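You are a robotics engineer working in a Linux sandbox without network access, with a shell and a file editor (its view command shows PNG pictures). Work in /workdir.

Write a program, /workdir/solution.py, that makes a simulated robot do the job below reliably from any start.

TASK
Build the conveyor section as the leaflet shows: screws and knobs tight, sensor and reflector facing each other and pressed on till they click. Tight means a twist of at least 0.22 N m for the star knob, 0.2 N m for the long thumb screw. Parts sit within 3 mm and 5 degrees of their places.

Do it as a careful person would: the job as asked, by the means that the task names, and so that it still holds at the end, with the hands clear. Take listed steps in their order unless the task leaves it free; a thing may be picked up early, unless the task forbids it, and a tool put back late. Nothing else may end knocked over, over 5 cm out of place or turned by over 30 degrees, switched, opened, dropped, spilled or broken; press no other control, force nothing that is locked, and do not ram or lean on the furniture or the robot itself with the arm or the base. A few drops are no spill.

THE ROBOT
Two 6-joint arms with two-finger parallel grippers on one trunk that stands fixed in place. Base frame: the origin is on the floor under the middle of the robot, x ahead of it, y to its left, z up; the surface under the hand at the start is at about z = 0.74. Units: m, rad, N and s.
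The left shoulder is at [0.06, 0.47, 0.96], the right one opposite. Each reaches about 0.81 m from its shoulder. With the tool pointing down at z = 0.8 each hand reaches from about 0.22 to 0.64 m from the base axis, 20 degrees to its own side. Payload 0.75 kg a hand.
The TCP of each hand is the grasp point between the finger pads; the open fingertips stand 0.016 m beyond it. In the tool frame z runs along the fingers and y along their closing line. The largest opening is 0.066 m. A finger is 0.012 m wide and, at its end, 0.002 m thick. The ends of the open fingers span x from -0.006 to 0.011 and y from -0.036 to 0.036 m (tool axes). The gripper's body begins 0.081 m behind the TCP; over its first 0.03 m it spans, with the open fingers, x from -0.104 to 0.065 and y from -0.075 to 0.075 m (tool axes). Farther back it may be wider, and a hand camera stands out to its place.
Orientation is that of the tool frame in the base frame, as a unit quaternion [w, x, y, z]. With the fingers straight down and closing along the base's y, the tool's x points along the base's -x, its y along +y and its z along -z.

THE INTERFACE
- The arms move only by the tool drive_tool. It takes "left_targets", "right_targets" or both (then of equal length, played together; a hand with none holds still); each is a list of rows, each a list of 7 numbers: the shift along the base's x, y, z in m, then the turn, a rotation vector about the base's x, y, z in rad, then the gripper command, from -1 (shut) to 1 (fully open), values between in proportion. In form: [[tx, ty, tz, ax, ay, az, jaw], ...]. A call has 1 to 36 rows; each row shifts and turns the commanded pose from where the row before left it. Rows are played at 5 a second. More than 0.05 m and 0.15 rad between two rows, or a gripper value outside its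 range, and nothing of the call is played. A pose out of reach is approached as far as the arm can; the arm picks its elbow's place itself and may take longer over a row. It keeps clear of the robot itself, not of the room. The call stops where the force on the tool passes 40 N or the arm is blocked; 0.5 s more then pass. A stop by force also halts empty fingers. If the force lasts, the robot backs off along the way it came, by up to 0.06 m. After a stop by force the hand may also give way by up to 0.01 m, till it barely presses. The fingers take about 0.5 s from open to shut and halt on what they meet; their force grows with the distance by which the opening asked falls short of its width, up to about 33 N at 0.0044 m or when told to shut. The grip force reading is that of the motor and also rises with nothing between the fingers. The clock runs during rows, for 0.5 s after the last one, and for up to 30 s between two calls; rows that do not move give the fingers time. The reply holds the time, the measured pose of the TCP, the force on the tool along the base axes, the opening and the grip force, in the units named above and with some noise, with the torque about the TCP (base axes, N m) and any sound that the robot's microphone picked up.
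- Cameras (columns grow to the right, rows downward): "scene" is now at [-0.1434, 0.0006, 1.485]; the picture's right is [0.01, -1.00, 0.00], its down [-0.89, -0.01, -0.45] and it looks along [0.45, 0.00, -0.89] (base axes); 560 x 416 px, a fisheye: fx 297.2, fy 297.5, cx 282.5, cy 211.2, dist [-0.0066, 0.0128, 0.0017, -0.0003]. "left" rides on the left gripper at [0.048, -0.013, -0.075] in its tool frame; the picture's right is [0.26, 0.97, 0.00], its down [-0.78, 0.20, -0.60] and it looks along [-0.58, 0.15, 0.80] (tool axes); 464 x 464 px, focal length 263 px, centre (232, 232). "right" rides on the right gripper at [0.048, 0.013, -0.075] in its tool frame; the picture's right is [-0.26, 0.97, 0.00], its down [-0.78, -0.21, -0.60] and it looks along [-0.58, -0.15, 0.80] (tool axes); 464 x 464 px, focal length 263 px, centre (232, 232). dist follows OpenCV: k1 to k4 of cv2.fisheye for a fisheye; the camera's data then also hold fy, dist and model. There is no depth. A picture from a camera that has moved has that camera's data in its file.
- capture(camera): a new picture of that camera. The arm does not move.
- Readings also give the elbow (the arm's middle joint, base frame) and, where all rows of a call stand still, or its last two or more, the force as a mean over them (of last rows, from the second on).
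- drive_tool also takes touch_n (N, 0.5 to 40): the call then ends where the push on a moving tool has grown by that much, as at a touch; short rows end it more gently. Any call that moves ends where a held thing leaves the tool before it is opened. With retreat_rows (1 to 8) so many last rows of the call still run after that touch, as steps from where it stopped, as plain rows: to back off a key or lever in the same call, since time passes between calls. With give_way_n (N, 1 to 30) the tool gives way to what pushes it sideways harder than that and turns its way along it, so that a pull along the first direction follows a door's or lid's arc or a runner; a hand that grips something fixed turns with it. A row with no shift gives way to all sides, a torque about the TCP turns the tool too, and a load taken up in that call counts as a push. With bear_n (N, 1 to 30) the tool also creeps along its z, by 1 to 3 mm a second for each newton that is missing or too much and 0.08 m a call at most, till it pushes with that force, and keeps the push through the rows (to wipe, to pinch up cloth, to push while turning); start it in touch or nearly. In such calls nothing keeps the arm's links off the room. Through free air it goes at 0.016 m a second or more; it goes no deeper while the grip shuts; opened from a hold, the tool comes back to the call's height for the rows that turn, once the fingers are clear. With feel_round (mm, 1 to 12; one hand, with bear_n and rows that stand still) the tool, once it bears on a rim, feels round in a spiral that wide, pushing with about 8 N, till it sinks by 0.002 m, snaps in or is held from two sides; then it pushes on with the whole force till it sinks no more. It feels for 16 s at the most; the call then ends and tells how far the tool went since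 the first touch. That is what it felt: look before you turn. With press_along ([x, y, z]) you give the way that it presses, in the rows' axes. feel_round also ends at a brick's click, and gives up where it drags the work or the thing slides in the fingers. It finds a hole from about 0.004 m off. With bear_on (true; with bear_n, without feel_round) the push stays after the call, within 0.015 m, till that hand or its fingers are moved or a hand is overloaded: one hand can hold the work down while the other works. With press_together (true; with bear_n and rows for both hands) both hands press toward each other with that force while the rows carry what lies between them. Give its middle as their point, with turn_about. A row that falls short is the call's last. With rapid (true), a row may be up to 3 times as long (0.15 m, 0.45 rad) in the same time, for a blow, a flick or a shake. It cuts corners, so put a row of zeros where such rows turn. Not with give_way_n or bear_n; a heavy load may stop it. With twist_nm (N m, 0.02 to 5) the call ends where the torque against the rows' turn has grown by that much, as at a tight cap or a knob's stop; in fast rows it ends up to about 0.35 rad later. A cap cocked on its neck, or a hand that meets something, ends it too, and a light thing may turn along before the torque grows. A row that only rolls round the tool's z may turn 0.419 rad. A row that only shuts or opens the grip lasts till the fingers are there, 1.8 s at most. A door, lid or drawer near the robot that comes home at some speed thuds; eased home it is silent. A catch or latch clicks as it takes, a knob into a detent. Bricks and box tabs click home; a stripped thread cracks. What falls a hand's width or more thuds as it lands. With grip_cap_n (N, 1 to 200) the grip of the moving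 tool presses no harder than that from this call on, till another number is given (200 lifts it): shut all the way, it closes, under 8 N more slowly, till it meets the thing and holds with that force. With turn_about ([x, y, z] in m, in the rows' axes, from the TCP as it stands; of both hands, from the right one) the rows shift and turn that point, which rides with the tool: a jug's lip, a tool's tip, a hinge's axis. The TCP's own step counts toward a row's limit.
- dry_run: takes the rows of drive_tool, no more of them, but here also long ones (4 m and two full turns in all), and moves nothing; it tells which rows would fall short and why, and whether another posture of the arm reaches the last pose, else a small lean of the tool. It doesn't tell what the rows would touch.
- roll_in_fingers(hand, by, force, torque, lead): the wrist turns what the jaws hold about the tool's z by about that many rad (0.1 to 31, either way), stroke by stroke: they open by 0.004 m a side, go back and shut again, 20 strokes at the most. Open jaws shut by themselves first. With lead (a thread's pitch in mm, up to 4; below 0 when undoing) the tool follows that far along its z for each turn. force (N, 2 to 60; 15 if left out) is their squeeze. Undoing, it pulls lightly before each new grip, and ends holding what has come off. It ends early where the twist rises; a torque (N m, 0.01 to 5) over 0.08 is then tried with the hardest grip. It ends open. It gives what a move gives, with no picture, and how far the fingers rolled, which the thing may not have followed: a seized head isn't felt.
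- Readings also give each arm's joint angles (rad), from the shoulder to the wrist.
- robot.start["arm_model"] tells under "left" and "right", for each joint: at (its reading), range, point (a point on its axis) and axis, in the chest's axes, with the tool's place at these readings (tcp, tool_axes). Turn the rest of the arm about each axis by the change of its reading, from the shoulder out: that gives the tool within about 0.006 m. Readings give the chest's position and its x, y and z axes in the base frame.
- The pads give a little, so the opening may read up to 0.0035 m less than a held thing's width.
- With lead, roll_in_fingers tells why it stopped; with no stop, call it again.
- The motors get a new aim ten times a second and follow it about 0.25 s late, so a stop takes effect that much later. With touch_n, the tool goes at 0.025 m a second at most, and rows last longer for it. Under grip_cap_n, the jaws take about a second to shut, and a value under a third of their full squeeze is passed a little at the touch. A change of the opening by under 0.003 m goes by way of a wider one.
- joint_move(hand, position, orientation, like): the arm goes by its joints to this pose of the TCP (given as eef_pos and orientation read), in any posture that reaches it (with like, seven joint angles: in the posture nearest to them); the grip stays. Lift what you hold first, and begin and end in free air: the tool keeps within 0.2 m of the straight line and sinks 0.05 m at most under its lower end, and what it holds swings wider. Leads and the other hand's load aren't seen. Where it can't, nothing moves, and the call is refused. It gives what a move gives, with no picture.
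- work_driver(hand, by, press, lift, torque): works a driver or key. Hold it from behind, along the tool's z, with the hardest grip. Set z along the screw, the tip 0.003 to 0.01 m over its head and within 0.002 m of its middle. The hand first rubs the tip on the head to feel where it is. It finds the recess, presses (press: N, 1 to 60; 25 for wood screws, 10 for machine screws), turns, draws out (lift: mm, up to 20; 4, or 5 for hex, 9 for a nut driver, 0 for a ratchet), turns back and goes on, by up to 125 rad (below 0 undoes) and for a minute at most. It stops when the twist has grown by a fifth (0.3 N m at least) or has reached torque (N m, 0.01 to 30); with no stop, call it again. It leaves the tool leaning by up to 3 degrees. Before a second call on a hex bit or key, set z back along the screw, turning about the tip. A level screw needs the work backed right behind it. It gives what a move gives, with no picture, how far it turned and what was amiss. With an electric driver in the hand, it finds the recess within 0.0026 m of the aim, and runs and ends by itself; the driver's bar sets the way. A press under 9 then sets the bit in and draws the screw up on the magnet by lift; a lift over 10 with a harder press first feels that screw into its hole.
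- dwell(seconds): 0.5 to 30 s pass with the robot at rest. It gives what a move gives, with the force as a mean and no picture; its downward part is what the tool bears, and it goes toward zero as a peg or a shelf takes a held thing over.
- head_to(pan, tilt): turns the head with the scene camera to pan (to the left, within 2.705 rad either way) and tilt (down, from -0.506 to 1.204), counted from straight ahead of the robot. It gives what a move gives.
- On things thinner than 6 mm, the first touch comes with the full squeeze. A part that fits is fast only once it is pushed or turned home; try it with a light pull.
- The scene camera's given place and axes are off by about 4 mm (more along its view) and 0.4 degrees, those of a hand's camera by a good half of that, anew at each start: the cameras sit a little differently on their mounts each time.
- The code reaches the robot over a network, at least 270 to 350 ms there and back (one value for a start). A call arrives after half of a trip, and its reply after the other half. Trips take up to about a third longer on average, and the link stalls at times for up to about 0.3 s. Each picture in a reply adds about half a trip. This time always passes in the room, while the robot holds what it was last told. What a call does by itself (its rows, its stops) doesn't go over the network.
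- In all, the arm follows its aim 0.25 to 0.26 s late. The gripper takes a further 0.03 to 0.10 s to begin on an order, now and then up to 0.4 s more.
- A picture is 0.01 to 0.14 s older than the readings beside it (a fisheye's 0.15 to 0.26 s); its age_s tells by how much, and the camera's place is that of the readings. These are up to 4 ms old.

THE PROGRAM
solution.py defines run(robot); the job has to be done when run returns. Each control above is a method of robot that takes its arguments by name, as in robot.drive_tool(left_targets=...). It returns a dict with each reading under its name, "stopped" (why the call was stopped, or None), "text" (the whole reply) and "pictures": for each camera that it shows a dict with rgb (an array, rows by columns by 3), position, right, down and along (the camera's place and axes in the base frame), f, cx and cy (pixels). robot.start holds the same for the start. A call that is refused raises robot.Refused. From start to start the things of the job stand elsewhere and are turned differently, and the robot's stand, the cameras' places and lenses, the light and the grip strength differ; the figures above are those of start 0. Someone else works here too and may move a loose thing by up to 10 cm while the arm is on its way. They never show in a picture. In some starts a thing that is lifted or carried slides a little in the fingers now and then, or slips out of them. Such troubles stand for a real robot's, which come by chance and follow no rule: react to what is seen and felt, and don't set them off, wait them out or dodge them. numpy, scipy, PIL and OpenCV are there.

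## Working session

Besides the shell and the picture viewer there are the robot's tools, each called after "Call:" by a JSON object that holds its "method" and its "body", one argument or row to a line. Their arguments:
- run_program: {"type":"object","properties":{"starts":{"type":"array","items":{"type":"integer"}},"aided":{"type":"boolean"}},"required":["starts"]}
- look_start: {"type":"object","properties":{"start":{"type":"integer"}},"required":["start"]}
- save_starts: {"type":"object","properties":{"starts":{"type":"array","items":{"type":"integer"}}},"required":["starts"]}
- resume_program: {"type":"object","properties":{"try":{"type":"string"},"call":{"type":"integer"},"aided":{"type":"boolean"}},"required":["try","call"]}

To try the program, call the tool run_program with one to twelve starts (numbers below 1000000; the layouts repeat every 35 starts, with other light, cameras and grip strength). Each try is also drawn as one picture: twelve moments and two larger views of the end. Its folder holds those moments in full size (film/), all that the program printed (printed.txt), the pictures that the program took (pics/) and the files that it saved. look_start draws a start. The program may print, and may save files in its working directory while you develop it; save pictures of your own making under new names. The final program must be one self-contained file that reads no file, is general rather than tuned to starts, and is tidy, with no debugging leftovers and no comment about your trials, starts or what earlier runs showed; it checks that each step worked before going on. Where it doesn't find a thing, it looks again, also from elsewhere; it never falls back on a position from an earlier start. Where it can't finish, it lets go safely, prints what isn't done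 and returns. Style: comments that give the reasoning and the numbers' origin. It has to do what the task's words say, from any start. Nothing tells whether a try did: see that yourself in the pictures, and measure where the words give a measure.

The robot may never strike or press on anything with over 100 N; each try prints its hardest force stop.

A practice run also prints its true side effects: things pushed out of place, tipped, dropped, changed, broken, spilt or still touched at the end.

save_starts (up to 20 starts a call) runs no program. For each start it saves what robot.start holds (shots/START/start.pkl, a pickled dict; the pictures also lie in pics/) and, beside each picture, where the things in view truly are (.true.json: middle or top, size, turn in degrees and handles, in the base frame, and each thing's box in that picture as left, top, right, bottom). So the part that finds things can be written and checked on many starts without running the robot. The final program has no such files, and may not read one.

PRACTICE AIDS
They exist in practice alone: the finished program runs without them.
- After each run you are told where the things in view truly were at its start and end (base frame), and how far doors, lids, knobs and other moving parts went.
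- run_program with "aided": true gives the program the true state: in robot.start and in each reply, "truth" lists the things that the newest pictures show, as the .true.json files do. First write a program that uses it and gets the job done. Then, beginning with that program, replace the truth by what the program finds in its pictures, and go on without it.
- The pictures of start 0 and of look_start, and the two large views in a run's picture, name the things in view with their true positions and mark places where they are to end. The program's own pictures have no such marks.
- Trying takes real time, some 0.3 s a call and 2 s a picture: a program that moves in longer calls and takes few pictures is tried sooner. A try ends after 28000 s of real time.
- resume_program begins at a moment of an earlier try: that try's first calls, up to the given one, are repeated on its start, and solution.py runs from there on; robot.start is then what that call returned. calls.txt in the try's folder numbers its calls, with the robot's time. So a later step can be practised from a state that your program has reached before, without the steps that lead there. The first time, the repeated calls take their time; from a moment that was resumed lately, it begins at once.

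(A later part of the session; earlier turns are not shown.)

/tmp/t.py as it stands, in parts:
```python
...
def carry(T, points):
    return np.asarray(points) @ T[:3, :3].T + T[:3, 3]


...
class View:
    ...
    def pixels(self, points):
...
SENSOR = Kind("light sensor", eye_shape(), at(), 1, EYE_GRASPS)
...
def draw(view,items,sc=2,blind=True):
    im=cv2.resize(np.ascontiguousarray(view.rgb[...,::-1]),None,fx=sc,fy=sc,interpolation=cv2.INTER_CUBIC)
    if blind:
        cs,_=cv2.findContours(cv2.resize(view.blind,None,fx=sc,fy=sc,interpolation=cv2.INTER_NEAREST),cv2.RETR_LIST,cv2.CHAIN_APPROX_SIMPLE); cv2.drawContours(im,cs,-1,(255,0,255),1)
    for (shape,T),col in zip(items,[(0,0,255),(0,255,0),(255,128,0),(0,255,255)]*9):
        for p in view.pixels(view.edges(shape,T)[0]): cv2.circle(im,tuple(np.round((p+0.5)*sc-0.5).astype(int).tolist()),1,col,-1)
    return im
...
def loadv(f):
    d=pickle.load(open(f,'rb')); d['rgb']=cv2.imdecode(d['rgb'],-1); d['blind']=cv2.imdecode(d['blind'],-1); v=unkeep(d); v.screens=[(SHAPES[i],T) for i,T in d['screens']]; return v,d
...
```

```bash
cd /workdir; sed -n 1,250p src/p8_job.py
```

```text
# ---------------------------------------------------------------- the job

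# seat: the part's pose on the frame, as in the leaflet. entry: how far above it the part first meets its hole's rim.
Place = namedtuple("Place", "name kind seat entry")
# head: how high it is gripped. travel: from the thread's first turn till it is home. twist: what the task asks.
Thread = namedtuple("Thread", "head width travel twist")
THREADS = {SCREW: Thread(0.064, 0.025, 0.0076, 0.2), KNOB: Thread(0.0195, 0.035, 0.0085, 0.22)}
PITCH = 1.25 * MM  # both threads are M8
STROKE = 2.85  # the wrist turns from minus to plus this angle
UPRIGHT_REACH = 0.582
STIFFNESS = 80  # of the joints, in N m per rad
RAIL_TOP = WALL_TOP + 22


def leaflet_places(far):
    """All places in the leaflet's order. far is the sign of the frame's y on the side away from the robot."""
    across = rot(EZ * 90 * DEG)
    sides = ((far, "far"), (-far, "near"))
    places = [Place(f"roller {k + 1}", ROLLER, at(x, 0, AXLE_Z, across), 0.0143) for k, x in enumerate(SLOTS[::far])]
    places += [Place("end stop", STOP, at(HOLE_X, 0, PLATE_TOP), 0)]
    places += [Place(f"{name} thumb screw", SCREW, at(HOLE_X, m * HOLE_Y, PLATE_TOP), 0.008) for m, name in sides]
    places += [Place(f"{name} rail", RAIL, at(STUD, m * WALL_Y, WALL_TOP), 0.034) for m, name in sides]
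    places += [Place(f"{name} star knob", KNOB, at(STUD, m * WALL_Y, STUD_TOP - 1.5), 0.0015) for m, name in sides]
    eyes = {-1: Place("light sensor", SENSOR, at(SENSOR_PIN, -WALL_Y, RAIL_TOP, across), 0.012),
            1: Place("reflector", REFLECTOR, at(SENSOR_PIN, WALL_Y, RAIL_TOP, across.T), 0.012)}
    return places + [eyes[m] for m, _ in sides]


def dragged(F, site, step):
    """The frame's poses while a point of it is drawn by step over the table. It turns about its centre of
    friction, 20 mm toward the end plate, like a body whose feet are 0.15 m from there (fitted to trial pulls)."""
    poses = [F]
    for _ in range(5):
        centre = carry(F, (0.02, 0, 0))
        n = np.cross(EZ, carry(F, site) - centre)
        slide = step / 5 - n * (n @ step / 5) / (0.15 ** 2 + n @ n)
        F = shifted(swivelled(F, centre, EZ * (n @ slide) / 0.15 ** 2), slide)
        poses.append(F)
    return poses


def drag_force(poses, grasp):
    """The frame begins to slide at 15 to 19 N."""
    return 15 * unit((poses[-1] @ grasp - poses[0] @ grasp)[:3, 3])


class Job(Hands):
    def __init__(self, robot):
        super().__init__(Rig(robot))
        self.places, self.fitted, self.tight = [], {}, set()  # fitted and tight go by the places' names
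        self.stalls = dict.fromkeys(SIGN, 0)  # how often each arm has failed to move the frame

    # -- step 1: the frame

    def awkwardness(self, F, owners):
        """What a pose of the frame costs in handovers, and how far the screws and knobs are beyond an upright hand."""
        points = carry(F, [place.seat[:3, 3] for place in self.places])[:, :2]
        reach = np.array([np.linalg.norm(points - arm.shoulder[:2], axis=1) for arm in self.arms])
        own = reach[owners, np.arange(len(points))]
        turned = np.array([place.kind in (SCREW, KNOB) for place in self.places])
        limits = np.array([UPRIGHT_REACH if place.kind is KNOB else 0.68 for place in self.places])
        return ramp(own - limits, -0.03, 0).sum(), reach.min(0)[turned].max() - UPRIGHT_REACH

    def plan_pull(self):
        """The pull that brings the screws and studs within reach of an upright hand with the least ado:
        (arm, grasp, the frame's poses on the way, the loose parts that have to go first)."""
        F = self.rig.frame
        loose = [t for t in self.things if t.seat is None]
        fixed = GRID[self.blocked() | cells_under((t.shape, t.T) for t in loose if not t.kind.grasps)][::3]
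        fixed = fixed[(np.abs(fixed - F[:2, 3]) < (0.4, 0.45)).all(1)]
        fixed = fixed[(np.abs((fixed - F[:2, 3]) @ F[:2, :2]) > FRAME.bounds[1][:2] + 0.008).any(1)]
        skins = [(t, carry(t.T, t.shape.skin)[:, :2]) for t in loose if t.kind.grasps]

        def touches(poses, points, margin):
            return any((np.abs((points - T[:2, 3]) @ T[:2, :2]) < FRAME.bounds[1][:2] + margin).all(1).any() for T in poses)

        owners = self.owners()
        wall = -WALL_Y * np.sign(F[0, 1])
        options = []
        for u, dx, dy in product((-123, -73, -23, 27, 77, 108), np.arange(-0.24, 0.03, 0.01), np.arange(-0.18, 0.181, 0.012)):
            site = np.array([u, wall, 35]) * MM  # the pads are below the slots
            poses = dragged(F, site, np.array([dx, dy, 0]))
            handovers, beyond = self.awkwardness(poses[-1], owners)
            askew = abs(wrap(2 * heading(poses[-1]) + math.pi)) / 2
            options.append((handovers + 200 * max(beyond + 0.012, 0) + 10 * (beyond > -0.005) + 8 * math.hypot(dx, dy) + 6 * askew, site, poses))
        best = (np.inf,)
        for cost, site, poses in sorted(options, key=lambda o: o[0]):
            if cost > best[0]:
                break
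            if touches(poses[1:], fixed, 0.007):
                continue
            in_way = [t for t, points in skins if touches(poses[1:], points, 0.008)
                      or touches(poses[-1:], points, 0.075 if t.kind is RAIL else 0.015)]  # room for the hand
            cost += sum(1.5 + 4 * (t.kind is ROLLER) for t in in_way) + 1.5 * touches(poses[-1:], fixed, 0.018)
            for arm, yaw, lean in product(self.arms, (0, 180), range(-42, 43, 7)) if cost < best[0] else ():
                R = rot(EZ * yaw * DEG) @ DOWN @ rot(EY * lean * DEG)
                grasp = pose(R, site - R @ PAD)
                strains = [strain(arm, raised(T @ grasp, up)) for T in (F, poses[-1]) for up in (0, 0.04)]
                if None in strains:
                    continue
                J = forward(arm.shoulder, inverse(arm.shoulder, F @ grasp))[1][:3]
                lead = norm(J @ J.T @ drag_force(poses, grasp)) / STIFFNESS  # at 60 mm the arm counts as blocked
                total = cost + 0.5 * max(strains) + 25 * lead + 200 * max(lead - 0.04, 0) + 3 * self.stalls[arm.side]
                solids = [(t.shape, t.T) for t in self.things if t not in in_way] + [(FRAME, F)]
                if total < best[0] and hand_clearance(F @ grasp, 0.04, solids) > 0.002:
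                    best = (total, arm, grasp, poses, in_way)
                    say("   lead %.0f" % (lead / MM), arm.side, "%.1f" % total)
        if len(best) == 1 or self.awkwardness(best[3][-1], owners)[1] > self.awkwardness(F, owners)[1] - 0.003:
            raise Trouble("there is no room to bring the frame within reach")
        say("pull", "%.1f" % best[0], best[1].side, best[2][:3, 3], F[:2, 3], "to", best[3][-1][:2, 3], "%.0f" % (heading(best[3][-1]) / DEG), self.awkwardness(best[3][-1], owners), [t.name for t in best[4]])
        return best[1:]

    def owners(self):
        """For each place, the index of the arm on whose side its part lies. Rails can go to either side."""
        owners = []
        for place in self.places:
            ys = [t.centre[1] for t in self.things if t.kind is place.kind]
            owners.append(int(np.mean(ys) < 0) if ys and place.kind is not RAIL else 0)
        return owners

    def pull(self, arm, grasp, poses):
        self.use(arm)
        arm.set_jaws(0.04)
        self.go(arm, raised(poses[0] @ grasp, 0.045))
        seen = self.sight_frame(self.look(arm))
        if seen is None:
            raise Trouble("the frame is no longer where it was")
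        arm.settle(raised(seen @ grasp, 0.045), 0.002)
        stopped = arm.move(seen @ grasp, 0.06)
        if stopped or abs(arm.grip(0) - 0.021) > 0.005:
            raise Trouble("the fingers did not get hold of the frame's wall")
        arm.grip_width = arm.width()
        # The soft joints have to be aimed ahead to bring up the force, and further if the frame still falls short.
        force = drag_force(poses, grasp)
        stops = [inverse(arm.shoulder, T @ grasp) for T in poses]
        aims = stops[:1] + [q + force @ forward(arm.shoulder, q)[1][:3] / STIFFNESS for q in stops]
        for _ in range(2):
            path = [a + (b - a) * s for a, b in zip(aims, aims[1:]) for s in np.arange(1, 5) / 4]
            stopped = arm.follow(path + path[-1:], free=False)
            short = gap(poses[-1] @ grasp, arm.tool())[:3] @ unit(force)
            say("  pulled", stopped, mmdeg(gap(arm.tool(), poses[-1] @ grasp)), arm.reading("wrist_force"))
            self.stalls[arm.side] += bool(stopped)
            if stopped or short < 0.008:
                break
            aims = [aims[-1], inverse(arm.shoulder, shifted(forward(arm.shoulder, aims[-1])[0], short * unit(force)))]
        reached = min(poses, key=lambda T: norm(gap(arm.tool(), T @ grasp)[:3]))
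        self.rig.frame_moved(0.009, 0.05, shifted(reached, gap(arm.tool(), reached @ grasp)[:3] * (1, 1, 0)))
        self.let_go(arm, 0.05 * EZ)
        self.check_frame()
        say("  frame", self.rig.frame[:2, 3], "%.1f" % (heading(self.rig.frame) / DEG), self.awkwardness(self.rig.frame, self.owners()))

    def bring_frame_near(self):
        """Screws and knobs can only be turned by an upright hand, which does not reach as far as the frame stands."""
        for _ in range(5):
            if self.awkwardness(self.rig.frame, self.owners())[1] < 0:
                return
            arm, grasp, poses, in_way = self.plan_pull()
            for thing in sorted(in_way, key=lambda t: t.centre[0]):
                self.inspect(thing)
                goal = poses[-1] @ next(p.seat for p in self.places if p.kind is thing.kind)
                places = self.free_places(thing, swept(poses, 0.02))
                # It goes where the hand that will fit it reaches with ease, or else the hand that is nearest.
                if not any(self.shift(thing, [(cost + 3 * max(abs(norm(T[:2, 3] - hand.shoulder[:2]) - 0.39) - 0.09, 0)
                                               + 0.3 * norm(T[:2, 3] - thing.centre[:2]), T) for cost, T in places])
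                           for hand in (self.nearest_arm(goal[:3, 3]), self.nearest_arm(thing.centre))):
                    raise Trouble(f"no place was found to put the {thing.name} out of the way")
            self.pull(arm, grasp, poses)
        raise Trouble("the frame could not be brought within reach")

    # -- steps 2 to 7: what all parts have in common

    def align(self, arm, seat, rise):
        """Holds the part over its seat, seeing both in one picture. Gives the tool's pose for the part when seated."""
        goal, checked = None, False
        for _ in range(4):
            if goal is None:
                self.go(arm, raised(self.rig.frame @ seat @ inv(arm.held), rise + 0.004))
            seen = self.sight_frame(self.see_held(arm))
            if seen is None and not checked:
                self.rig.frame_moved(0.006, 0.02)
                self.go(arm, viewpoint(arm, self.rig.frame[:3, 3], 0.3))
                if self.sight_frame(self.see_held(arm)) is None:
                    raise Trouble("the frame is no longer where it was")
                goal, checked = None, True
                continue
            seen = self.rig.frame if seen is None else seen
            last, goal = goal, seen @ seat @ inv(arm.held)
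            say("  align", mmdeg(gap(seen @ seat, arm.tool() @ arm.held)), "lean %.0f" % (angle_between(goal[:3, 2], -EZ) / DEG))
            arm.settle(raised(goal, rise + 0.002 * (last is None)), 0.7 * MM, 2)
            if last is not None and norm(gap(goal, last)[:3]) < 1.2 * MM:
                break
        if goal is None:
            raise Trouble("the frame could not be made out")
        return goal

    def landings(self, arm, goal, entry, count, within=np.inf):
        """Sets the held part down on its rim again and again, and yields the tool's offset from the goal each time.
        The joints stick, so it lands a millimetre or so off its aim and cannot be slid. The readings tell where it
        landed, and the next aim is the likeliest spot that is left. Only landings within a distance
        of their aim are yielded; that distance grows by a tenth each time."""
        steps = np.arange(-4, 4.1, 0.25) * MM
        spots = np.stack(np.meshgrid(steps, steps), -1).reshape(-1, 2)
        odds, bias = np.exp(-0.5 * (spots ** 2).sum(1) / (1.2 * MM) ** 2), np.zeros(2)
        for k in range(count):
            aim = spots[np.argmax(odds)]
            target = shifted(goal, np.r_[aim + bias, entry])
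            stopped = arm.follow([inverse(arm.shoulder, raised(target, z * MM)) for z in (4, 4, 2, 0, -2.5, -5, -6.5)], free=False)
            if stopped or not arm.holds():
                raise Trouble(f"the {arm.thing.name} could not be set down ({stopped or 'it slipped'})")
            error = gap(arm.tool(), goal)[:3]
            say("   peck", k, aim / MM, mmdeg(gap(arm.tool(), goal)))
            bias += 0.4 * (aim - error[:2])
            if norm(aim - error[:2]) < within * (1 + 0.1 * k):
                yield error
                odds *= 1 - 0.85 * np.exp(-0.5 * ((spots - error[:2]) ** 2).sum(1) / (0.7 * MM) ** 2)

    def insert(self, arm, seat, entry):
        """Gets the held part into its holes and down on its seat. Gives the tool's pose there."""
        for _ in range(3):
            goal = self.align(arm, seat, entry + 0.003)
            for error in self.landings(arm, goal, entry, 10):
                if error[2] < entry - 0.0027:
                    goal = shifted(goal, error * (1, 1, 0))
                    arm.move(raised(goal, -0.003), 0.03, free=False)
                    say("  down", mmdeg(gap(arm.tool(), goal)), arm.reading("wrist_force"))
                    if gap(arm.tool(), goal)[2] < 0.003 and arm.holds():
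                        return goal
                    break
            arm.move(raised(goal, entry + 0.006), 0.04, free=False)
            arm.reset_aim()
            self.rig.frame_moved(0.0015, 0.005)
        raise Trouble(f"the {arm.thing.name} would not go into its place")

    def see_seated(self, arm, thing, seat, distances=(0, 0.2, 0.25)):
        """Measures a released part against the frame in one picture; gives its pose on the frame.
        A distance of 0 is the look from where the hand is."""
        thing.seat = seat
        self.rig.frame_moved(0.001, 0.003)
        for distance in distances:
            view = self.look_at(thing.kind, self.rig.frame @ seat, distance, arm) if distance else self.look(arm)
            seen = self.sight_frame(view)
            thing.T = (self.rig.frame if seen is None else seen) @ seat
            found = max((fit(view, thing.shape, T, spread((2.5, 2.5, 1), (0.5, 0.5, 4) if thing.kind is STOP else (2, 2, 4)))
                         for T in spins(thing.T, EZ, thing.kind.lobes)), key=lambda f: f.score)
            self.rig.note("seated " + thing.name, view, found, thing)
            if seen is None:
                self.check_frame()
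            elif found.score > 0.5 * arm.keenness:
                return seat @ inv(thing.T) @ found.T
```

```bash
cd /workdir; sed -n 251,470p src/p8_job.py; cat dev/dbg.py dev/modes.py dev/inject.py
```

```text
        self.lose(thing)

    def fit_part(self, place):
        goal = self.rig.frame @ place.seat
        spare = sorted(self.spare_parts(place.kind), key=lambda t: norm(t.centre - goal[:3, 3]))[:2]
        # A roller for a slot that its hand cannot reach is passed on by way of a nearer slot.
        earlier = [self.fitted[p.name] for p in self.places[:self.places.index(place)] if p.kind is place.kind is ROLLER]
        relays = earlier * (self.nearest_arm(spare[0].centre) is not self.nearest_arm(goal[:3, 3]))
        thing = next((t for t in spare + relays if self.plan(self.station(t), self.station(t, goal), place.kind is KNOB, 5)), spare[0])
        self.fitted = {name: t for name, t in self.fitted.items() if t is not thing}
        arm = self.fetch(thing, place.seat, upright=place.kind is KNOB)
        seat = inv(self.rig.frame) @ self.best_goal(arm, self.rig.frame @ place.seat)
        {STOP: self.lay_stop, SCREW: self.stand_screw, KNOB: self.start_knob,
         SENSOR: self.press_on, REFLECTOR: self.press_on}.get(place.kind, self.drop_in)(arm, thing, seat, place.entry)
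        self.fitted[place.name] = thing

    def spare_parts(self, kind):
        return [t for t in self.things if t.kind is kind and t not in self.fitted.values()]

    # -- and what is their own

    def drop_in(self, arm, thing, seat, entry):
        """Rollers and rails."""
        self.insert(arm, seat, entry)
        self.let_go(arm)
        self.see_seated(arm, thing, seat)

    def lay_stop(self, arm, thing, seat, entry):
        """Nothing guides the stop, and the screws need its holes over the threads."""
        goal = self.align(arm, seat, 0.004)
        next(self.landings(arm, goal, entry, 14, 0.6 * MM), None)
        self.let_go(arm)
        thing.seat = self.see_seated(arm, thing, seat, (0.18, 0.24, 0.21))
        off = max(norm((carry(thing.seat, hole) - carry(seat, hole))[:2]) for hole in np.outer((-1, 1), EY) * HOLE_Y * MM)
        say("  stop off %.1f" % (off / MM))
        thing.seat = flat(*thing.seat[:2, 3], heading(thing.seat), seat[2, 3])
        if off > 2.5 * MM:
            raise Trouble(f"the end stop came to lie {off / MM:.1f} mm off its holes")

    def stand_screw(self, arm, thing, seat, entry):
        """The screw stands in the stop's hole until it is gripped anew from above."""
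        hole = carry(self.fitted["end stop"].seat, (0, seat[1, 3], 0))
        seat = pose(seat[:3, :3], (hole + seat[:3, 3]) / 2)
        self.insert(arm, seat, entry)
        self.let_go(arm, -0.035 * arm.tool()[:3, 2])
        self.see_seated(arm, thing, seat)

    def start_knob(self, arm, thing, seat, entry):
        """The knob would fall off the stud, so it is held until a light pull shows that the thread has caught."""
        seat = min(spins(seat, EZ, range(0, 360, 4)),
                   key=lambda S: abs(inverse(arm.shoulder, self.rig.frame @ S @ inv(arm.held))[5] + STROKE - 0.1))
        for _ in range(2):
            goal = self.align(arm, seat, entry + 0.004)
            if norm(arm.held[:2, 3]) > 2.5 * MM:
                raise Trouble("the star knob has slid off the wrist's axis")
            for error in self.landings(arm, goal, entry, 8, 1.1 * MM):
                stopped = arm.roll(STROKE, twist_nm=0.3)
                say("   knob", stopped, mmdeg(gap(arm.tool(), goal))[:3], arm.held[:2, 3] / MM, self.rig.heard.strip())
                if not arm.tug():
                    arm.grip(arm.grip_width + SPARE)
                    arm.thing, thing.seat = None, raised(seat, -PITCH)
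                    return
                arm.roll(inverse(arm.shoulder, goal)[5])
        raise Trouble("the star knob's thread would not catch")

    def press_on(self, arm, thing, seat, entry):
        """The sensor and the reflector. They are never pulled at, since a light pull takes them off again."""
        self.rig.heard = ""
        goal = self.insert(arm, seat, entry)
        for depth in (6, 10, 15):
            if "snap" not in self.rig.heard:
                arm.follow([inverse(arm.shoulder, raised(goal, -depth * MM))] * 2, free=False)
        if "snap" not in self.rig.heard:
            raise Trouble(f"the {thing.name} did not click")
        self.let_go(arm)
        turn = gap(self.see_seated(arm, thing, seat), seat)[5]
        say("  eye", self.rig.heard.split(), "%.1f" % (turn / DEG))
        if "pop" in self.rig.heard.rpartition("snap")[2] or abs(turn) > 4 * DEG:
            raise Trouble(f"the {thing.name} is not fast and square on its pin")

    def straddle(self, arm, thing, thread):
        """Brings the open fingers round the head of a screw or knob, with the wrist turned back for a stroke."""
        def upright():
            head = carry(self.rig.frame @ thing.seat, (0, 0, thread.head))
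            return pose(rot(EZ * (arm.azimuth(head) + STROKE)) @ DOWN, head + EZ * PAD[2])

        off = gap(arm.tool(), upright())[:3]
        if norm(off[:2]) < 3 * MM and abs(off[2]) < 6 * MM:
            arm.grip(thread.width + SPARE)
            arm.roll(-STROKE)
        else:
            # Slipping fingers walk off sideways, and turning back there would sweep the frame along.
            if norm(off) < 0.025:
                arm.grip_width = OPEN
                self.let_go(arm, 0.03 * EZ)
            arm.set_jaws(thread.width + SPARE)
            self.go(arm, raised(upright(), 0.03))
            seen = self.see_seated(arm, thing, thing.seat)
            thing.seat = shifted(thing.seat, (carry(seen, (0, 0, thread.head)) - carry(thing.seat, (0, 0, thread.head))) * (0.5, 0.5, 0))
            arm.set_jaws(thread.width + SPARE)
            self.go(arm, raised(upright(), 0.03))
            arm.settle(raised(upright(), 0.03), 1.2 * MM, 2)
            if arm.move(upright(), 0.06):
                raise Trouble(f"the fingers met something on the way down to the {thing.name}")
        arm.settle(upright(), 1.5 * MM, 2)
        say("   straddle", mmdeg(gap(arm.tool(), upright()))[:3], "was", off / MM)

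    def tighten(self, place):
        """Turns a screw or knob stroke by stroke until the measured twist is over what the task asks."""
        thing, thread = self.fitted[place.name], THREADS[place.kind]
        arm = self.nearest_arm((self.rig.frame @ thing.seat)[:3, 3])
        self.use(arm)
        home, stopped, twists = place.seat[2, 3] - thread.travel, False, [0.0]
        wanted = thread.twist + 0.08  # the reading's noise is 0.025 N m
        for stroke in range(18):
            self.straddle(arm, thing, thread)
            reading, start = arm.grip(0), arm.joints()[5]
            if abs(reading + 0.0015 - thread.width) > 0.005:
                raise Trouble(f"the grip on the {thing.name} closed to {reading / MM:.0f} mm")
            gripped = arm.tool()
            if not stopped:
                # A stop comes a quarter of a second late, so the last turns are made slowly.
                step = 0.42 if thing.seat[2, 3] - home > 3 * MM else 0.12
                arm.follow([inverse(arm.shoulder, raised(gripped, -0.002))], free=False)
                stopped = arm.roll(min(STROKE, start + 35.5 * step), step, twist_nm=0.16)
            say("%6.1f stroke" % self.rig.last["t"], stroke, "w %.1f" % (reading / MM), "turned %.2f" % (arm.joints()[5] - start), "%.2f" % arm.twist(), mmdeg(gap(arm.tool(), gripped))[:3], arm.reading("wrist_force"), stopped and stopped[:40], self.rig.heard.strip())
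            if stopped and norm(gap(arm.tool(), gripped)[:2]) < 3 * MM:
                twists.append(arm.bear_round(wanted))
                stopped = twists[-1] > 0.14
            thing.seat = raised(thing.seat, -min(PITCH * (arm.joints()[5] - start) / (2 * math.pi), thing.seat[2, 3] - home))
            if twists[-1] >= wanted or sum(twist >= thread.twist for twist in twists) == 2:  # or the grip bears no more
                break
        arm.grip_width = thread.width + 0.01
        self.let_go(arm)
        if max(twists) < thread.twist:
            del self.fitted[place.name]
            thing.seat = pose(thing.seat[:3, :3], place.seat[:3, 3])
            raise Trouble(f"the {thing.name} turns without getting tight")
        say("  tight, left %.1f" % ((thing.seat[2, 3] - home) / MM))
        self.tight.add(place.name)
        self.see_seated(arm, thing, thing.seat)

    # -- the order of things

    def prepare(self):
        for arm in self.arms:
            arm.reset_aim()
            self.park(arm)
        self.find_frame()
        from_head = self.rig.frame
        for arm in self.arms:
            self.calibrate(arm)
        self.head_fix = self.rig.frame @ inv(from_head)
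        for thing in self.things:
            thing.T = self.head_fix @ thing.T
        self.places = leaflet_places(int(np.sign(self.rig.frame[0, 1])))
        self.seek(list(STOCK))

    def find_again(self, kinds):
        self.seek(kinds)
        if any(self.missing(kind) for kind in kinds):
            raise Trouble("it was not found")

    def next_step(self):
        """The first thing in the leaflet's order that is not done: (its name, a method, its arguments), or None.
        Both screws are stood in their holes before either is tightened, while the stop can still shift."""
        if not self.places:
            return "finding the parts", self.prepare, ()
        if lost := [kind for kind in STOCK if self.missing(kind) and kind is not BLOCK]:
            return f"looking for the {lost[0].name}", self.find_again, (lost,)
        self.fitted = {name: t for name, t in self.fitted.items() if t in self.things and t.seat is not None}
        for place in self.places:
            for earlier in self.places[:self.places.index(place)]:
                waits = earlier.kind is place.kind is SCREW and place.name not in self.fitted
                if earlier.kind in (SCREW, KNOB) and earlier.name not in self.tight and not waits:
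                    return f"tightening the {earlier.name}", self.tighten, (earlier,)
            if place.name not in self.fitted:
                if self.awkwardness(self.rig.frame, self.owners())[1] > 0.001:
                    return "bringing the frame near", self.bring_frame_near, ()
                return f"fitting the {place.name}", self.fit_part, (place,)
        return None

    def work(self):
        failures = {}
        while step := self.next_step():
            name, method, arguments = step
            checkpoint(self, name)
            try:
                method(*arguments)
            except Trouble as trouble:
                print(f"While {name}: {trouble}.")
                say("TROUBLE", name, trouble)
                failures[name] = failures.get(name, 0) + 1
                for _ in range(3):
                    try:
                        self.recover()
                        if "frame" in str(trouble) and self.places:
                            self.check_frame()
                        break
                    except Trouble as further:
                        print(f"Then: {further}.")
                        say("TROUBLE then", further)
                if failures[name] == 4 or any(arm.thing for arm in self.arms):
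                    break
        try:
            self.use(None)
        except Trouble as trouble:
            print(f"While drawing the arm back: {trouble}.")
        left = [p.name for p in self.places if p.name not in self.fitted or p.kind in (SCREW, KNOB) and p.name not in self.tight]
        print("The conveyor section is built." if self.places and not left else f"Not done: {', '.join(left) or 'anything'}.")


def run(robot):
    robot = Counted(robot)
    Job(robot).work()

# ======== development only
import pickle, os, time
np.set_printoptions(precision=2, suppress=True, linewidth=170)
LOGF=open('log.txt','w') if os.getcwd()!='/workdir' else None
def say(*a):
    s=' '.join(str(x) for x in a)
    if LOGF: LOGF.write(s+'\n'); LOGF.flush()
    else: print(s)
def mmdeg(d): return np.round(np.r_[d[:3]*1000,np.degrees(d[3:])],1)
def draw(view,items,sc=2,blind=True):
    im=cv2.resize(np.ascontiguousarray(view.rgb[...,::-1]),None,fx=sc,fy=sc,interpolation=cv2.INTER_CUBIC)
    if blind:
        cs,_=cv2.findContours(cv2.resize(view.blind,None,fx=sc,fy=sc,interpolation=cv2.INTER_NEAREST),cv2.RETR_LIST,cv2.CHAIN_APPROX_SIMPLE); cv2.drawContours(im,cs,-1,(255,0,255),1)
    for (shape,T),col in zip(items,[(0,0,255),(0,255,0),(255,128,0),(0,255,255)]*9):
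        for p in view.pixels(view.edges(shape,T)[0]): cv2.circle(im,tuple(np.round((p+0.5)*sc-0.5).astype(int).tolist()),1,col,-1)
    return im
def truth(rd,name): return [t for t in rd['truth'] if t['name']==name]
def keep(view,**kw):
    d=dict(rgb=view.rgb,T=view.T.copy(),focal=view.focal,centre=view.centre,fisheye=view.fisheye,blind=view.blind.copy(),**{k:getattr(view,k) for k in ('told_joints','side','width','tool') if hasattr(view,k)}); d.update(kw); return d
def unkeep(d):
    T=d['T']; v=View(dict(rgb=d['rgb'],f=d['focal'][0],fy=d['focal'][1],cx=d['centre'][0]+.5,cy=d['centre'][1]+.5,dist=d['fisheye'],right=T[:3,0],down=T[:3,1],along=T[:3,2],position=T[:3,3]))
    v.blind=d['blind'].copy()
    for k in ('told_joints','side','width','tool'):
        if k in d: setattr(v,k,d[k])
    return v
SAVE=[]; NPIC=[0]
def note(self,what,view,found,thing):
    ref=self.frame if thing is None else thing.T; shape=FRAME if thing is None else thing.shape; NPIC[0]+=1
    say('%6.1f'%self.last['t'],'p%d'%NPIC[0],what,getattr(view,'side','scene'),'score %.2f n %d'%(found.score,found.count),None if found.T is None else mmdeg(gap(found.T,ref)))
    if LOGF:
        os.makedirs('v',exist_ok=True)
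        cv2.imwrite('v/%03d.jpg'%NPIC[0],draw(view,[(shape,ref if found.T is None else found.T)]),[1,88])
        pickle.dump(keep(view,what=what,found=found.T,ref=ref,rgb=cv2.imencode('.png',view.rgb)[1],blind=cv2.imencode('.png',view.blind)[1],screens=[(SHAPES.index(s),T) for s,T in view.screens]),open('v/%03d.pkl'%NPIC[0],'wb'))
Rig.note=note
KINDS=[v for v in list(globals().values()) if isinstance(v,Kind)]; SHAPES=[FRAME]+[k.shape for k in KINDS]
def loadv(f):
    d=pickle.load(open(f,'rb')); d['rgb']=cv2.imdecode(d['rgb'],-1); d['blind']=cv2.imdecode(d['blind'],-1); v=unkeep(d); v.screens=[(SHAPES[i],T) for i,T in d['screens']]; return v,d
class Counted:
    def __init__(s,robot,n=0): s.r=robot; s.n=n; s.start=robot.start; s.Refused=robot.Refused
    def __getattr__(s,name):
        def f(**kw):
            s.n+=1
            o=getattr(s.r,name)(**kw)
            if name!='capture':
                with open('replies.txt','a') as g: g.write('#%d %s %s\n%s\n'%(s.n,name,{k:(v if 'targets' not in k else len(v)) for k,v in kw.items()},o['text']))
            return o
        return f
class Pk(pickle.Pickler):
    def persistent_id(s,o):
        if isinstance(o,Counted): return ('robot',0)
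        if isinstance(o,Kind): return ('kind',o.name)
        if isinstance(o,Shape) and any(o is x for x in SHAPES): return ('shape',[k.name for k in KINDS if k.shape is o][0] if o is not FRAME else 'frame')
        if isinstance(o,type) and o.__name__ in globals() and globals()[o.__name__] is o and o.__module__ not in('builtins',) and 'scipy' not in o.__module__ and 'functools' not in o.__module__: return ('class',o.__name__)
def checkpoint(job,tag=''):
    n=job.rig.robot.n
    with open('ck%d.pkl'%n,'wb') as f: Pk(f).dump(job)
    say('== checkpoint',n,tag,'t=%.0f'%job.rig.last['t'])
def restore(path,robot):
    class Up(pickle.Unpickler):
        def persistent_load(s,p):
            K={k.name:k for k in KINDS}
            return robot if p[0]=='robot' else K[p[1]] if p[0]=='kind' else globals()[p[1]] if p[0]=='class' else FRAME if p[1]=='frame' else K[p[1]].shape
    return Up(open(path,'rb')).load()
NAMES={'short steel roller':ROLLER,'guide rail':RAIL,'end stop':STOP,'long thumb screw':SCREW,'star knob':KNOB,'light sensor':SENSOR,'reflector':REFLECTOR}
def truth_things(tr):
    out=[]
    for t in tr:
        if t['name'] in NAMES:
            k=NAMES[t['name']]; T=k.lying(*t['centre'][:2],t['yaw']*DEG)
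            if k is ROLLER: T[2,3]=t['centre'][2]
            out.append(Thing(k,T))
    return out
START=int(os.getcwd().rpartition('start')[2]) if 'start' in os.getcwd() else -1
exec(MODES)
_lp=leaflet_places
def leaflet_places(far): return [p for p in _lp(far) if p.kind not in SKIP]
_ck=checkpoint
def checkpoint(job,tag=''):
    _ck(job,tag)
    if job.rig.last['t']>TMAX: raise SystemExit
_run=run
def run(robot):
    try: _run(robot)
    except SystemExit: print('time is up')
RNG=np.random.default_rng(START+1)
def drop_during(arm,action,share):
    """Runs action, letting the part fall at this share of its first rows."""
    play=arm.play
    def cut(rows,**o):
        arm.play=play; del arm.play
        k=int(share*len(rows)); jaw=float(np.clip(2*(arm.grip_width+0.012)/OPEN-1,-1,1))
        rows=rows[:k]+[r[:6]+[jaw] for r in rows[k:k+3]]
        for i in range(0,len(rows),36): arm.rig.call('drive_tool',**{arm.side+'_targets':rows[i:i+36]})
        arm.jaw=jaw; arm.aim=arm.told_joints(); arm.grip_width=0.2
        say('INJECT',arm.thing.name,k,carry(arm.tool()@arm.held,arm.thing.shape.middle))
        raise Trouble(f"the {arm.thing.name} slipped out of the fingers")
    arm.play=cut
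    action()
```

```bash
cd /workdir; cat dev/mont.py | head -30; grep -n "p17[0-9] \|p18[0-9] \|p19[0-2] " runs/031_start74/log.txt | head -40; sed -n '/fitting the reflector/,$p' runs/031_start74/log.txt | head -90
```

```text
import sys,cv2,numpy as np,os
# usage: mont.py cols scale rot files...
cols=int(sys.argv[1]); sc=float(sys.argv[2]); rot=int(sys.argv[3]); fs=sys.argv[4:]
ims=[]
for f in fs:
    im=cv2.imread(f)
    if rot: im=im[::-1,::-1].copy()
    im=cv2.resize(im,None,fx=sc,fy=sc,interpolation=cv2.INTER_CUBIC if sc>1 else cv2.INTER_AREA)
    cv2.putText(im,os.path.basename(f)[:-4],(3,14),0,0.5,(0,255,255),1)
    ims.append(im)
H=max(i.shape[0] for i in ims); W=max(i.shape[1] for i in ims)
ims=[cv2.copyMakeBorder(i,0,H-i.shape[0],0,W-i.shape[1],0) for i in ims]
while len(ims)%cols: ims.append(np.zeros_like(ims[0]))
cv2.imwrite('/workdir/dev/m.png',np.vstack([np.hstack(ims[i:i+cols]) for i in range(0,len(ims),cols)]))
505:1481.8 p170 seated star knob left score 0.56 n 149 [  0.3  -1.    0.6  -0.1   0.8 -21.4]
507:1489.5 p171 reflector right score 0.63 n 148 [ 0.8 -1.   0.3  0.1 -0.   0.8]
509:1496.0 p172 reflector right score 0.54 n 154 [ 1.5  0.4  0.6 -0.1  0.1 -0.7]
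512:1502.6 p173 held reflector right score 0.57 n 110 [ 0.1  0.2 -0.2  0.   0.1  0.1]
514:1508.4 p174 held reflector right score 0.72 n 112 [-3.7  1.1  1.3  1.1  8.6 -0. ]
515:1508.4 p175 frame right score 0.37 n 15 [ 0.4  0.3  0.1 -0.   0.   0. ]
518:1511.5 p176 held reflector right score 0.65 n 112 [-0.  -0.  -0.  -0.   0.1 -0. ]
519:1511.5 p177 frame right score 0.36 n 15 [ 0.6  0.   0.3 -0.1 -0.   0.1]
532:1539.7 p178 held reflector right score 0.63 n 112 [-0.1  0.  -0.   0.   0.1 -0. ]
533:1539.7 p179 frame right score 0.46 n 21 [ 1.3 -0.5  0.1 -0.1 -0.   0.1]
536:1542.5 p180 held reflector right score 0.61 n 112 [-0.1  0.  -0.   0.   0.1 -0. ]
537:1542.5 p181 frame right score 0.00 n 0 [ 1.4 -0.5  0.1 -0.1 -0.   0.1]
550:1570.6 p182 held reflector right score 0.62 n 112 [-0.1  0.  -0.  -0.   0.1 -0. ]
551:1570.6 p183 frame right score 0.43 n 18 [ 1.2 -0.4  0.   0.  -0.   0.1]
554:1573.4 p184 held reflector right score 0.63 n 112 [-0.   0.  -0.   0.   0.1 -0.1]
555:1573.4 p185 frame right score 0.60 n 15 [ 1.1 -0.5  0.  -0.  -0.   0.1]
566:1603.3 p186 held reflector right score 0.63 n 113 [-0.1  0.2 -0.2  0.2 -0.  -0.1]
569:1618.2 p187 reflector right score 0.65 n 147 [-1.4 -1.2  0.3  0.1 -0.   0. ]
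571:1624.6 p188 reflector right score 0.52 n 154 [ 1.5  1.1 -0.1 -0.1  0.2 -0.1]
574:1633.9 p189 held reflector right score 0.56 n 111 [ 0.3  0.3 -0.8 -0.1 -0.2 -0.1]
576:1639.7 p190 held reflector right score 0.71 n 112 [-3.4  1.3  0.5  1.4  8.9 -0.3]
577:1639.7 p191 frame right score 0.74 n 12 [ 1.4 -0.3  0.1 -0.  -0.   0.1]
579:1644.0 p192 held reflector right score 0.59 n 119 [ 1.5  1.4 -8.  -2.5  1.4  0.3]
== checkpoint 763 fitting the reflector t=1482
1489.5 p171 reflector right score 0.63 n 148 [ 0.8 -1.   0.3  0.1 -0.   0.8]
plan reflector right 5.90 -48 36
1496.0 p172 reflector right score 0.54 n 154 [ 1.5  0.4  0.6 -0.1  0.1 -0.7]
  grip 22.9 of 24.0 [ 0.9  1.2 -0.3  0.2  0.2  0. ]
   slid? 0.57 0.56 111 [ 0.4  0.1  0.1 -0.1  0.8 -0.2]
1502.6 p173 held reflector right score 0.57 n 110 [ 0.1  0.2 -0.2  0.   0.1  0.1]
   slid? 0.48 0.72 112 [ 1.6  0.6 -3.7 -0.   8.7 -0.2]
1508.4 p174 held reflector right score 0.72 n 112 [-3.7  1.1  1.3  1.1  8.6 -0. ]
1508.4 p175 frame right score 0.37 n 15 [ 0.4  0.3  0.1 -0.   0.   0. ]
  align [  5.7  -0.  -17.   -0.3  -9.    0. ] lean 57
   slid? 0.65 0.65 112 [ 0.  -0.  -0.   0.1  0.2 -0. ]
1511.5 p176 held reflector right score 0.65 n 112 [-0.  -0.  -0.  -0.   0.1 -0. ]
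1511.5 p177 frame right score 0.36 n 15 [ 0.6  0.   0.3 -0.1 -0.   0.1]
  align [  0.5  -0.8 -16.4   0.   -0.2  -0.1] lean 57
   peck 0 [0. 0.] [ 0.   1.7 14.2 -0.1 -0.8  0.2]
   peck 1 [ 0.   -0.25] [ 3.6 -2.9 14.4  0.  -0.8 -0. ]
   peck 2 [ 0.   -0.25] [-0.6  1.  13.9 -0.2 -0.9  0.2]
   peck 3 [ 0.25 -0.25] [ 0.4 -0.5 14.3 -0.1 -0.7 -0.1]
   peck 4 [-0.75 -0.5 ] [-2.1  0.6 13.6  0.  -0.8  0.2]
   peck 5 [-0.75 -0.5 ] [ 1.2 -1.4 14.5  0.3 -0.7  0. ]
   peck 6 [-0.75 -0.5 ] [-1.9  0.4 13.7 -0.3 -0.7  0.4]
   peck 7 [-0.75 -0.75] [ 1.4 -1.8 14.2 -0.  -1.1  0.2]
   peck 8 [-0.75 -0.75] [-2.4  0.4 13.7 -0.2 -0.5  0.3]
   peck 9 [-0.75 -0.75] [ 0.1 -2.6 14.  -0.1 -0.7 -0.1]
   slid? 0.63 0.63 112 [ 0.2  0.  -0.2  0.1  0.3  0. ]
1539.7 p178 held reflector right score 0.63 n 112 [-0.1  0.  -0.   0.   0.1 -0. ]
1539.7 p179 frame right score 0.46 n 21 [ 1.3 -0.5  0.1 -0.1 -0.   0.1]
  align [  0.4   0.1 -19.1   0.   -0.2  -0.1] lean 57
   slid? 0.61 0.61 112 [ 0.1  0.  -0.2  0.1  0.2  0.1]
1542.5 p180 held reflector right score 0.61 n 112 [-0.1  0.  -0.   0.   0.1 -0. ]
1542.5 p181 frame right score 0.00 n 0 [ 1.4 -0.5  0.1 -0.1 -0.   0.1]
  align [  0.6   0.4 -14.4   0.1  -0.3  -0.1] lean 57
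   peck 0 [0. 0.] [ 1.1  0.7 14.3  0.3 -1.1  0.1]
   peck 1 [-0.25 -0.25] [-0.1  0.7 14.2  0.7 -0.6  0.4]
   peck 2 [ 0.   -0.75] [ 0.2 -0.2 14.   0.2 -1.   0.5]
   peck 3 [-1.  -0.5] [-1.  -0.8 14.   0.4 -1.   0.3]
   peck 4 [ 0.75 -1.25] [ 0.4 -1.5 14.2  0.4 -0.7  0.3]
   peck 5 [-1.25  0.5 ] [-1.4  0.2 13.9  0.1 -0.6  0.5]
   peck 6 [ 1.5 -0.5] [ 5.  -3.7 14.4  0.2 -0.6 -0.1]
   peck 7 [ 1.5 -0.5] [ 3.9 -3.2 14.5  0.  -0.7 -0.2]
   peck 8 [ 1.5 -0.5] [-0.6  1.5 14.   0.2 -0.7  0.3]
   peck 9 [ 1.5 -0.5] [-0.3  1.2 14.   0.2 -0.8  0.4]
   slid? 0.62 0.62 112 [ 0.1  0.  -0.1  0.1  0.3 -0.1]
1570.6 p182 held reflector right score 0.62 n 112 [-0.1  0.  -0.  -0.   0.1 -0. ]
1570.6 p183 frame right score 0.43 n 18 [ 1.2 -0.4  0.   0.  -0.   0.1]
  align [ -0.5   2.  -18.    0.3  -0.3   0. ] lean 57
   slid? 0.63 0.63 112 [ 0.   0.  -0.   0.1  0.2  0. ]
1573.4 p184 held reflector right score 0.63 n 112 [-0.   0.  -0.   0.   0.1 -0.1]
1573.4 p185 frame right score 0.60 n 15 [ 1.1 -0.5  0.  -0.  -0.   0.1]
  align [  0.7   0.9 -16.3   0.3   0.1   0.2] lean 57
   peck 0 [0. 0.] [ 0.   0.8 14.3  0.2 -0.9  0.1]
   peck 1 [ 0.  -0.5] [ 2.9 -2.2 14.5  0.3 -0.6 -0.1]
   peck 2 [ 0.  -0.5] [-1.   0.5 14.   0.1 -0.8  0.2]
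   peck 3 [ 0.25 -0.75] [ 3.  -1.9 14.5  0.3 -0.8 -0.2]
   peck 4 [ 0.25 -0.75] [-3.7  1.5  8.8  0.  -0.3  0.5]
  down [ 0.7  0.4  4.1  0.5 -0.4 -0.4] [ -7.4 -10.9   3.9]
TROUBLE fitting the reflector the reflector would not go into its place
   tug 11.5 [ 1.1  4.2 -3.4]
   slid? 0.63 0.64 113 [ 0.3 -0.1 -0.   0.1  0.5  0.1]
1603.3 p186 held reflector right score 0.63 n 113 [-0.1  0.2 -0.2  0.2 -0.  -0.1]
  set down [ 1.3  3.7  0.4  9.2 -0.1 -0. ]
== checkpoint 841 fitting the reflector t=1613
1618.2 p187 reflector right score 0.65 n 147 [-1.4 -1.2  0.3  0.1 -0.   0. ]
plan reflector right 5.90 -48 36
1624.6 p188 reflector right score 0.52 n 154 [ 1.5  1.1 -0.1 -0.1  0.2 -0.1]
  grip 22.9 of 24.0 [ 0.4  0.5 -0.1  0.  -0.   0.1]
   slid? 0.56 0.58 113 [ 0.7  0.2  1.  -0.1  0.7  0.2]
1633.9 p189 held reflector right score 0.56 n 111 [ 0.3  0.3 -0.8 -0.1 -0.2 -0.1]
   slid? 0.48 0.71 112 [ 2.   0.8 -2.9 -0.   9.1  0.2]
1639.7 p190 held reflector right score 0.71 n 112 [-3.4  1.3  0.5  1.4  8.9 -0.3]
1639.7 p191 frame right score 0.74 n 12 [ 1.4 -0.3  0.1 -0.  -0.   0.1]
   slid? 0.46 0.59 119 [ 0.1 -0.6  8.2  0.   2.9 -0.3]
1644.0 p192 held reflector right score 0.59 n 119 [ 1.5  1.4 -8.  -2.5  1.4  0.3]
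1644.0 p193 frame right score 0.48 n 87 [ 1.   0.4  0.  -0.   0.1 -0.1]
   slid? 0.50 0.58 122 [-0.6  0.2  5.6 -0.1  1.3 -0. ]
1649.1 p194 held reflector right score 0.50 n 120 [-1.3  0.3 -2.1  0.1  0.4  0. ]
1649.1 p195 frame right score 0.00 n 0 [0. 0. 0. 0. 0. 0.]
  align [  2.7  -0.  -14.5  -0.2  -0.8   0.2] lean 60
   slid? 0.50 0.58 122 [-0.7  0.3  5.7 -0.1  1.2  0.1]
1651.8 p196 held reflector right score 0.50 n 120 [-1.3  0.3 -2.1  0.2  0.4  0. ]
1651.8 p197 frame right score 0.39 n 19 [ 0.3 -0.2  0.2 -0.1 -0.1  0. ]
  align [ -0.8   0.2 -17.4  -0.4   0.1   0.2] lean 60
   peck 0 [0. 0.] [ 0.1 -0.4  9.6 -0.1 -0.5 -0.2]
   peck 1 [-0.25  0.75] [-2.1  1.4  5.9 -0.2 -0.2 -0.1]
  down [ 0.3 -0.2  1.8 -0.3 -0.4 -0.2] [-4.6 -6.7  6. ]
TROUBLE fitting the reflector the reflector did not click
   tug 1.0 [ 9.  17.4 -7.9]
1683.3 p198 stock left score 0.00 n 0 None
   merit 0.87 reflector [0.54 0.01] score 0.35
```

```bash
cd /workdir; cat > /tmp/a.py <<'E'
import sys
ims=[]
for n in (173,174,189,190,192,194):
    v,d=loadv('runs/031_start74/v/%03d.pkl'%n)
    raw=cv2.resize(np.ascontiguousarray(v.rgb[...,::-1]),None,fx=3,fy=3,interpolation=cv2.INTER_CUBIC)
    im=draw(v,[(SENSOR.shape,d['found']),(SENSOR.shape,d['ref'])],3)
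    c=(v.pixels(carry(d['found'],SENSOR.shape.middle))*3).astype(int)
    sl=np.s_[max(c[1]-230,0):c[1]+230,max(c[0]-200,0):c[0]+200]
    ims.append(np.vstack([raw[sl],im[sl]]))
H=min(i.shape[0] for i in ims)
cv2.imwrite('dev/m.png',np.hstack([i[:H] for i in ims[:4]]))
E
cat src/p*.py dev/dbg.py /tmp/a.py > /tmp/t.py; python3 /tmp/t.py
```

```text
(no output)
```

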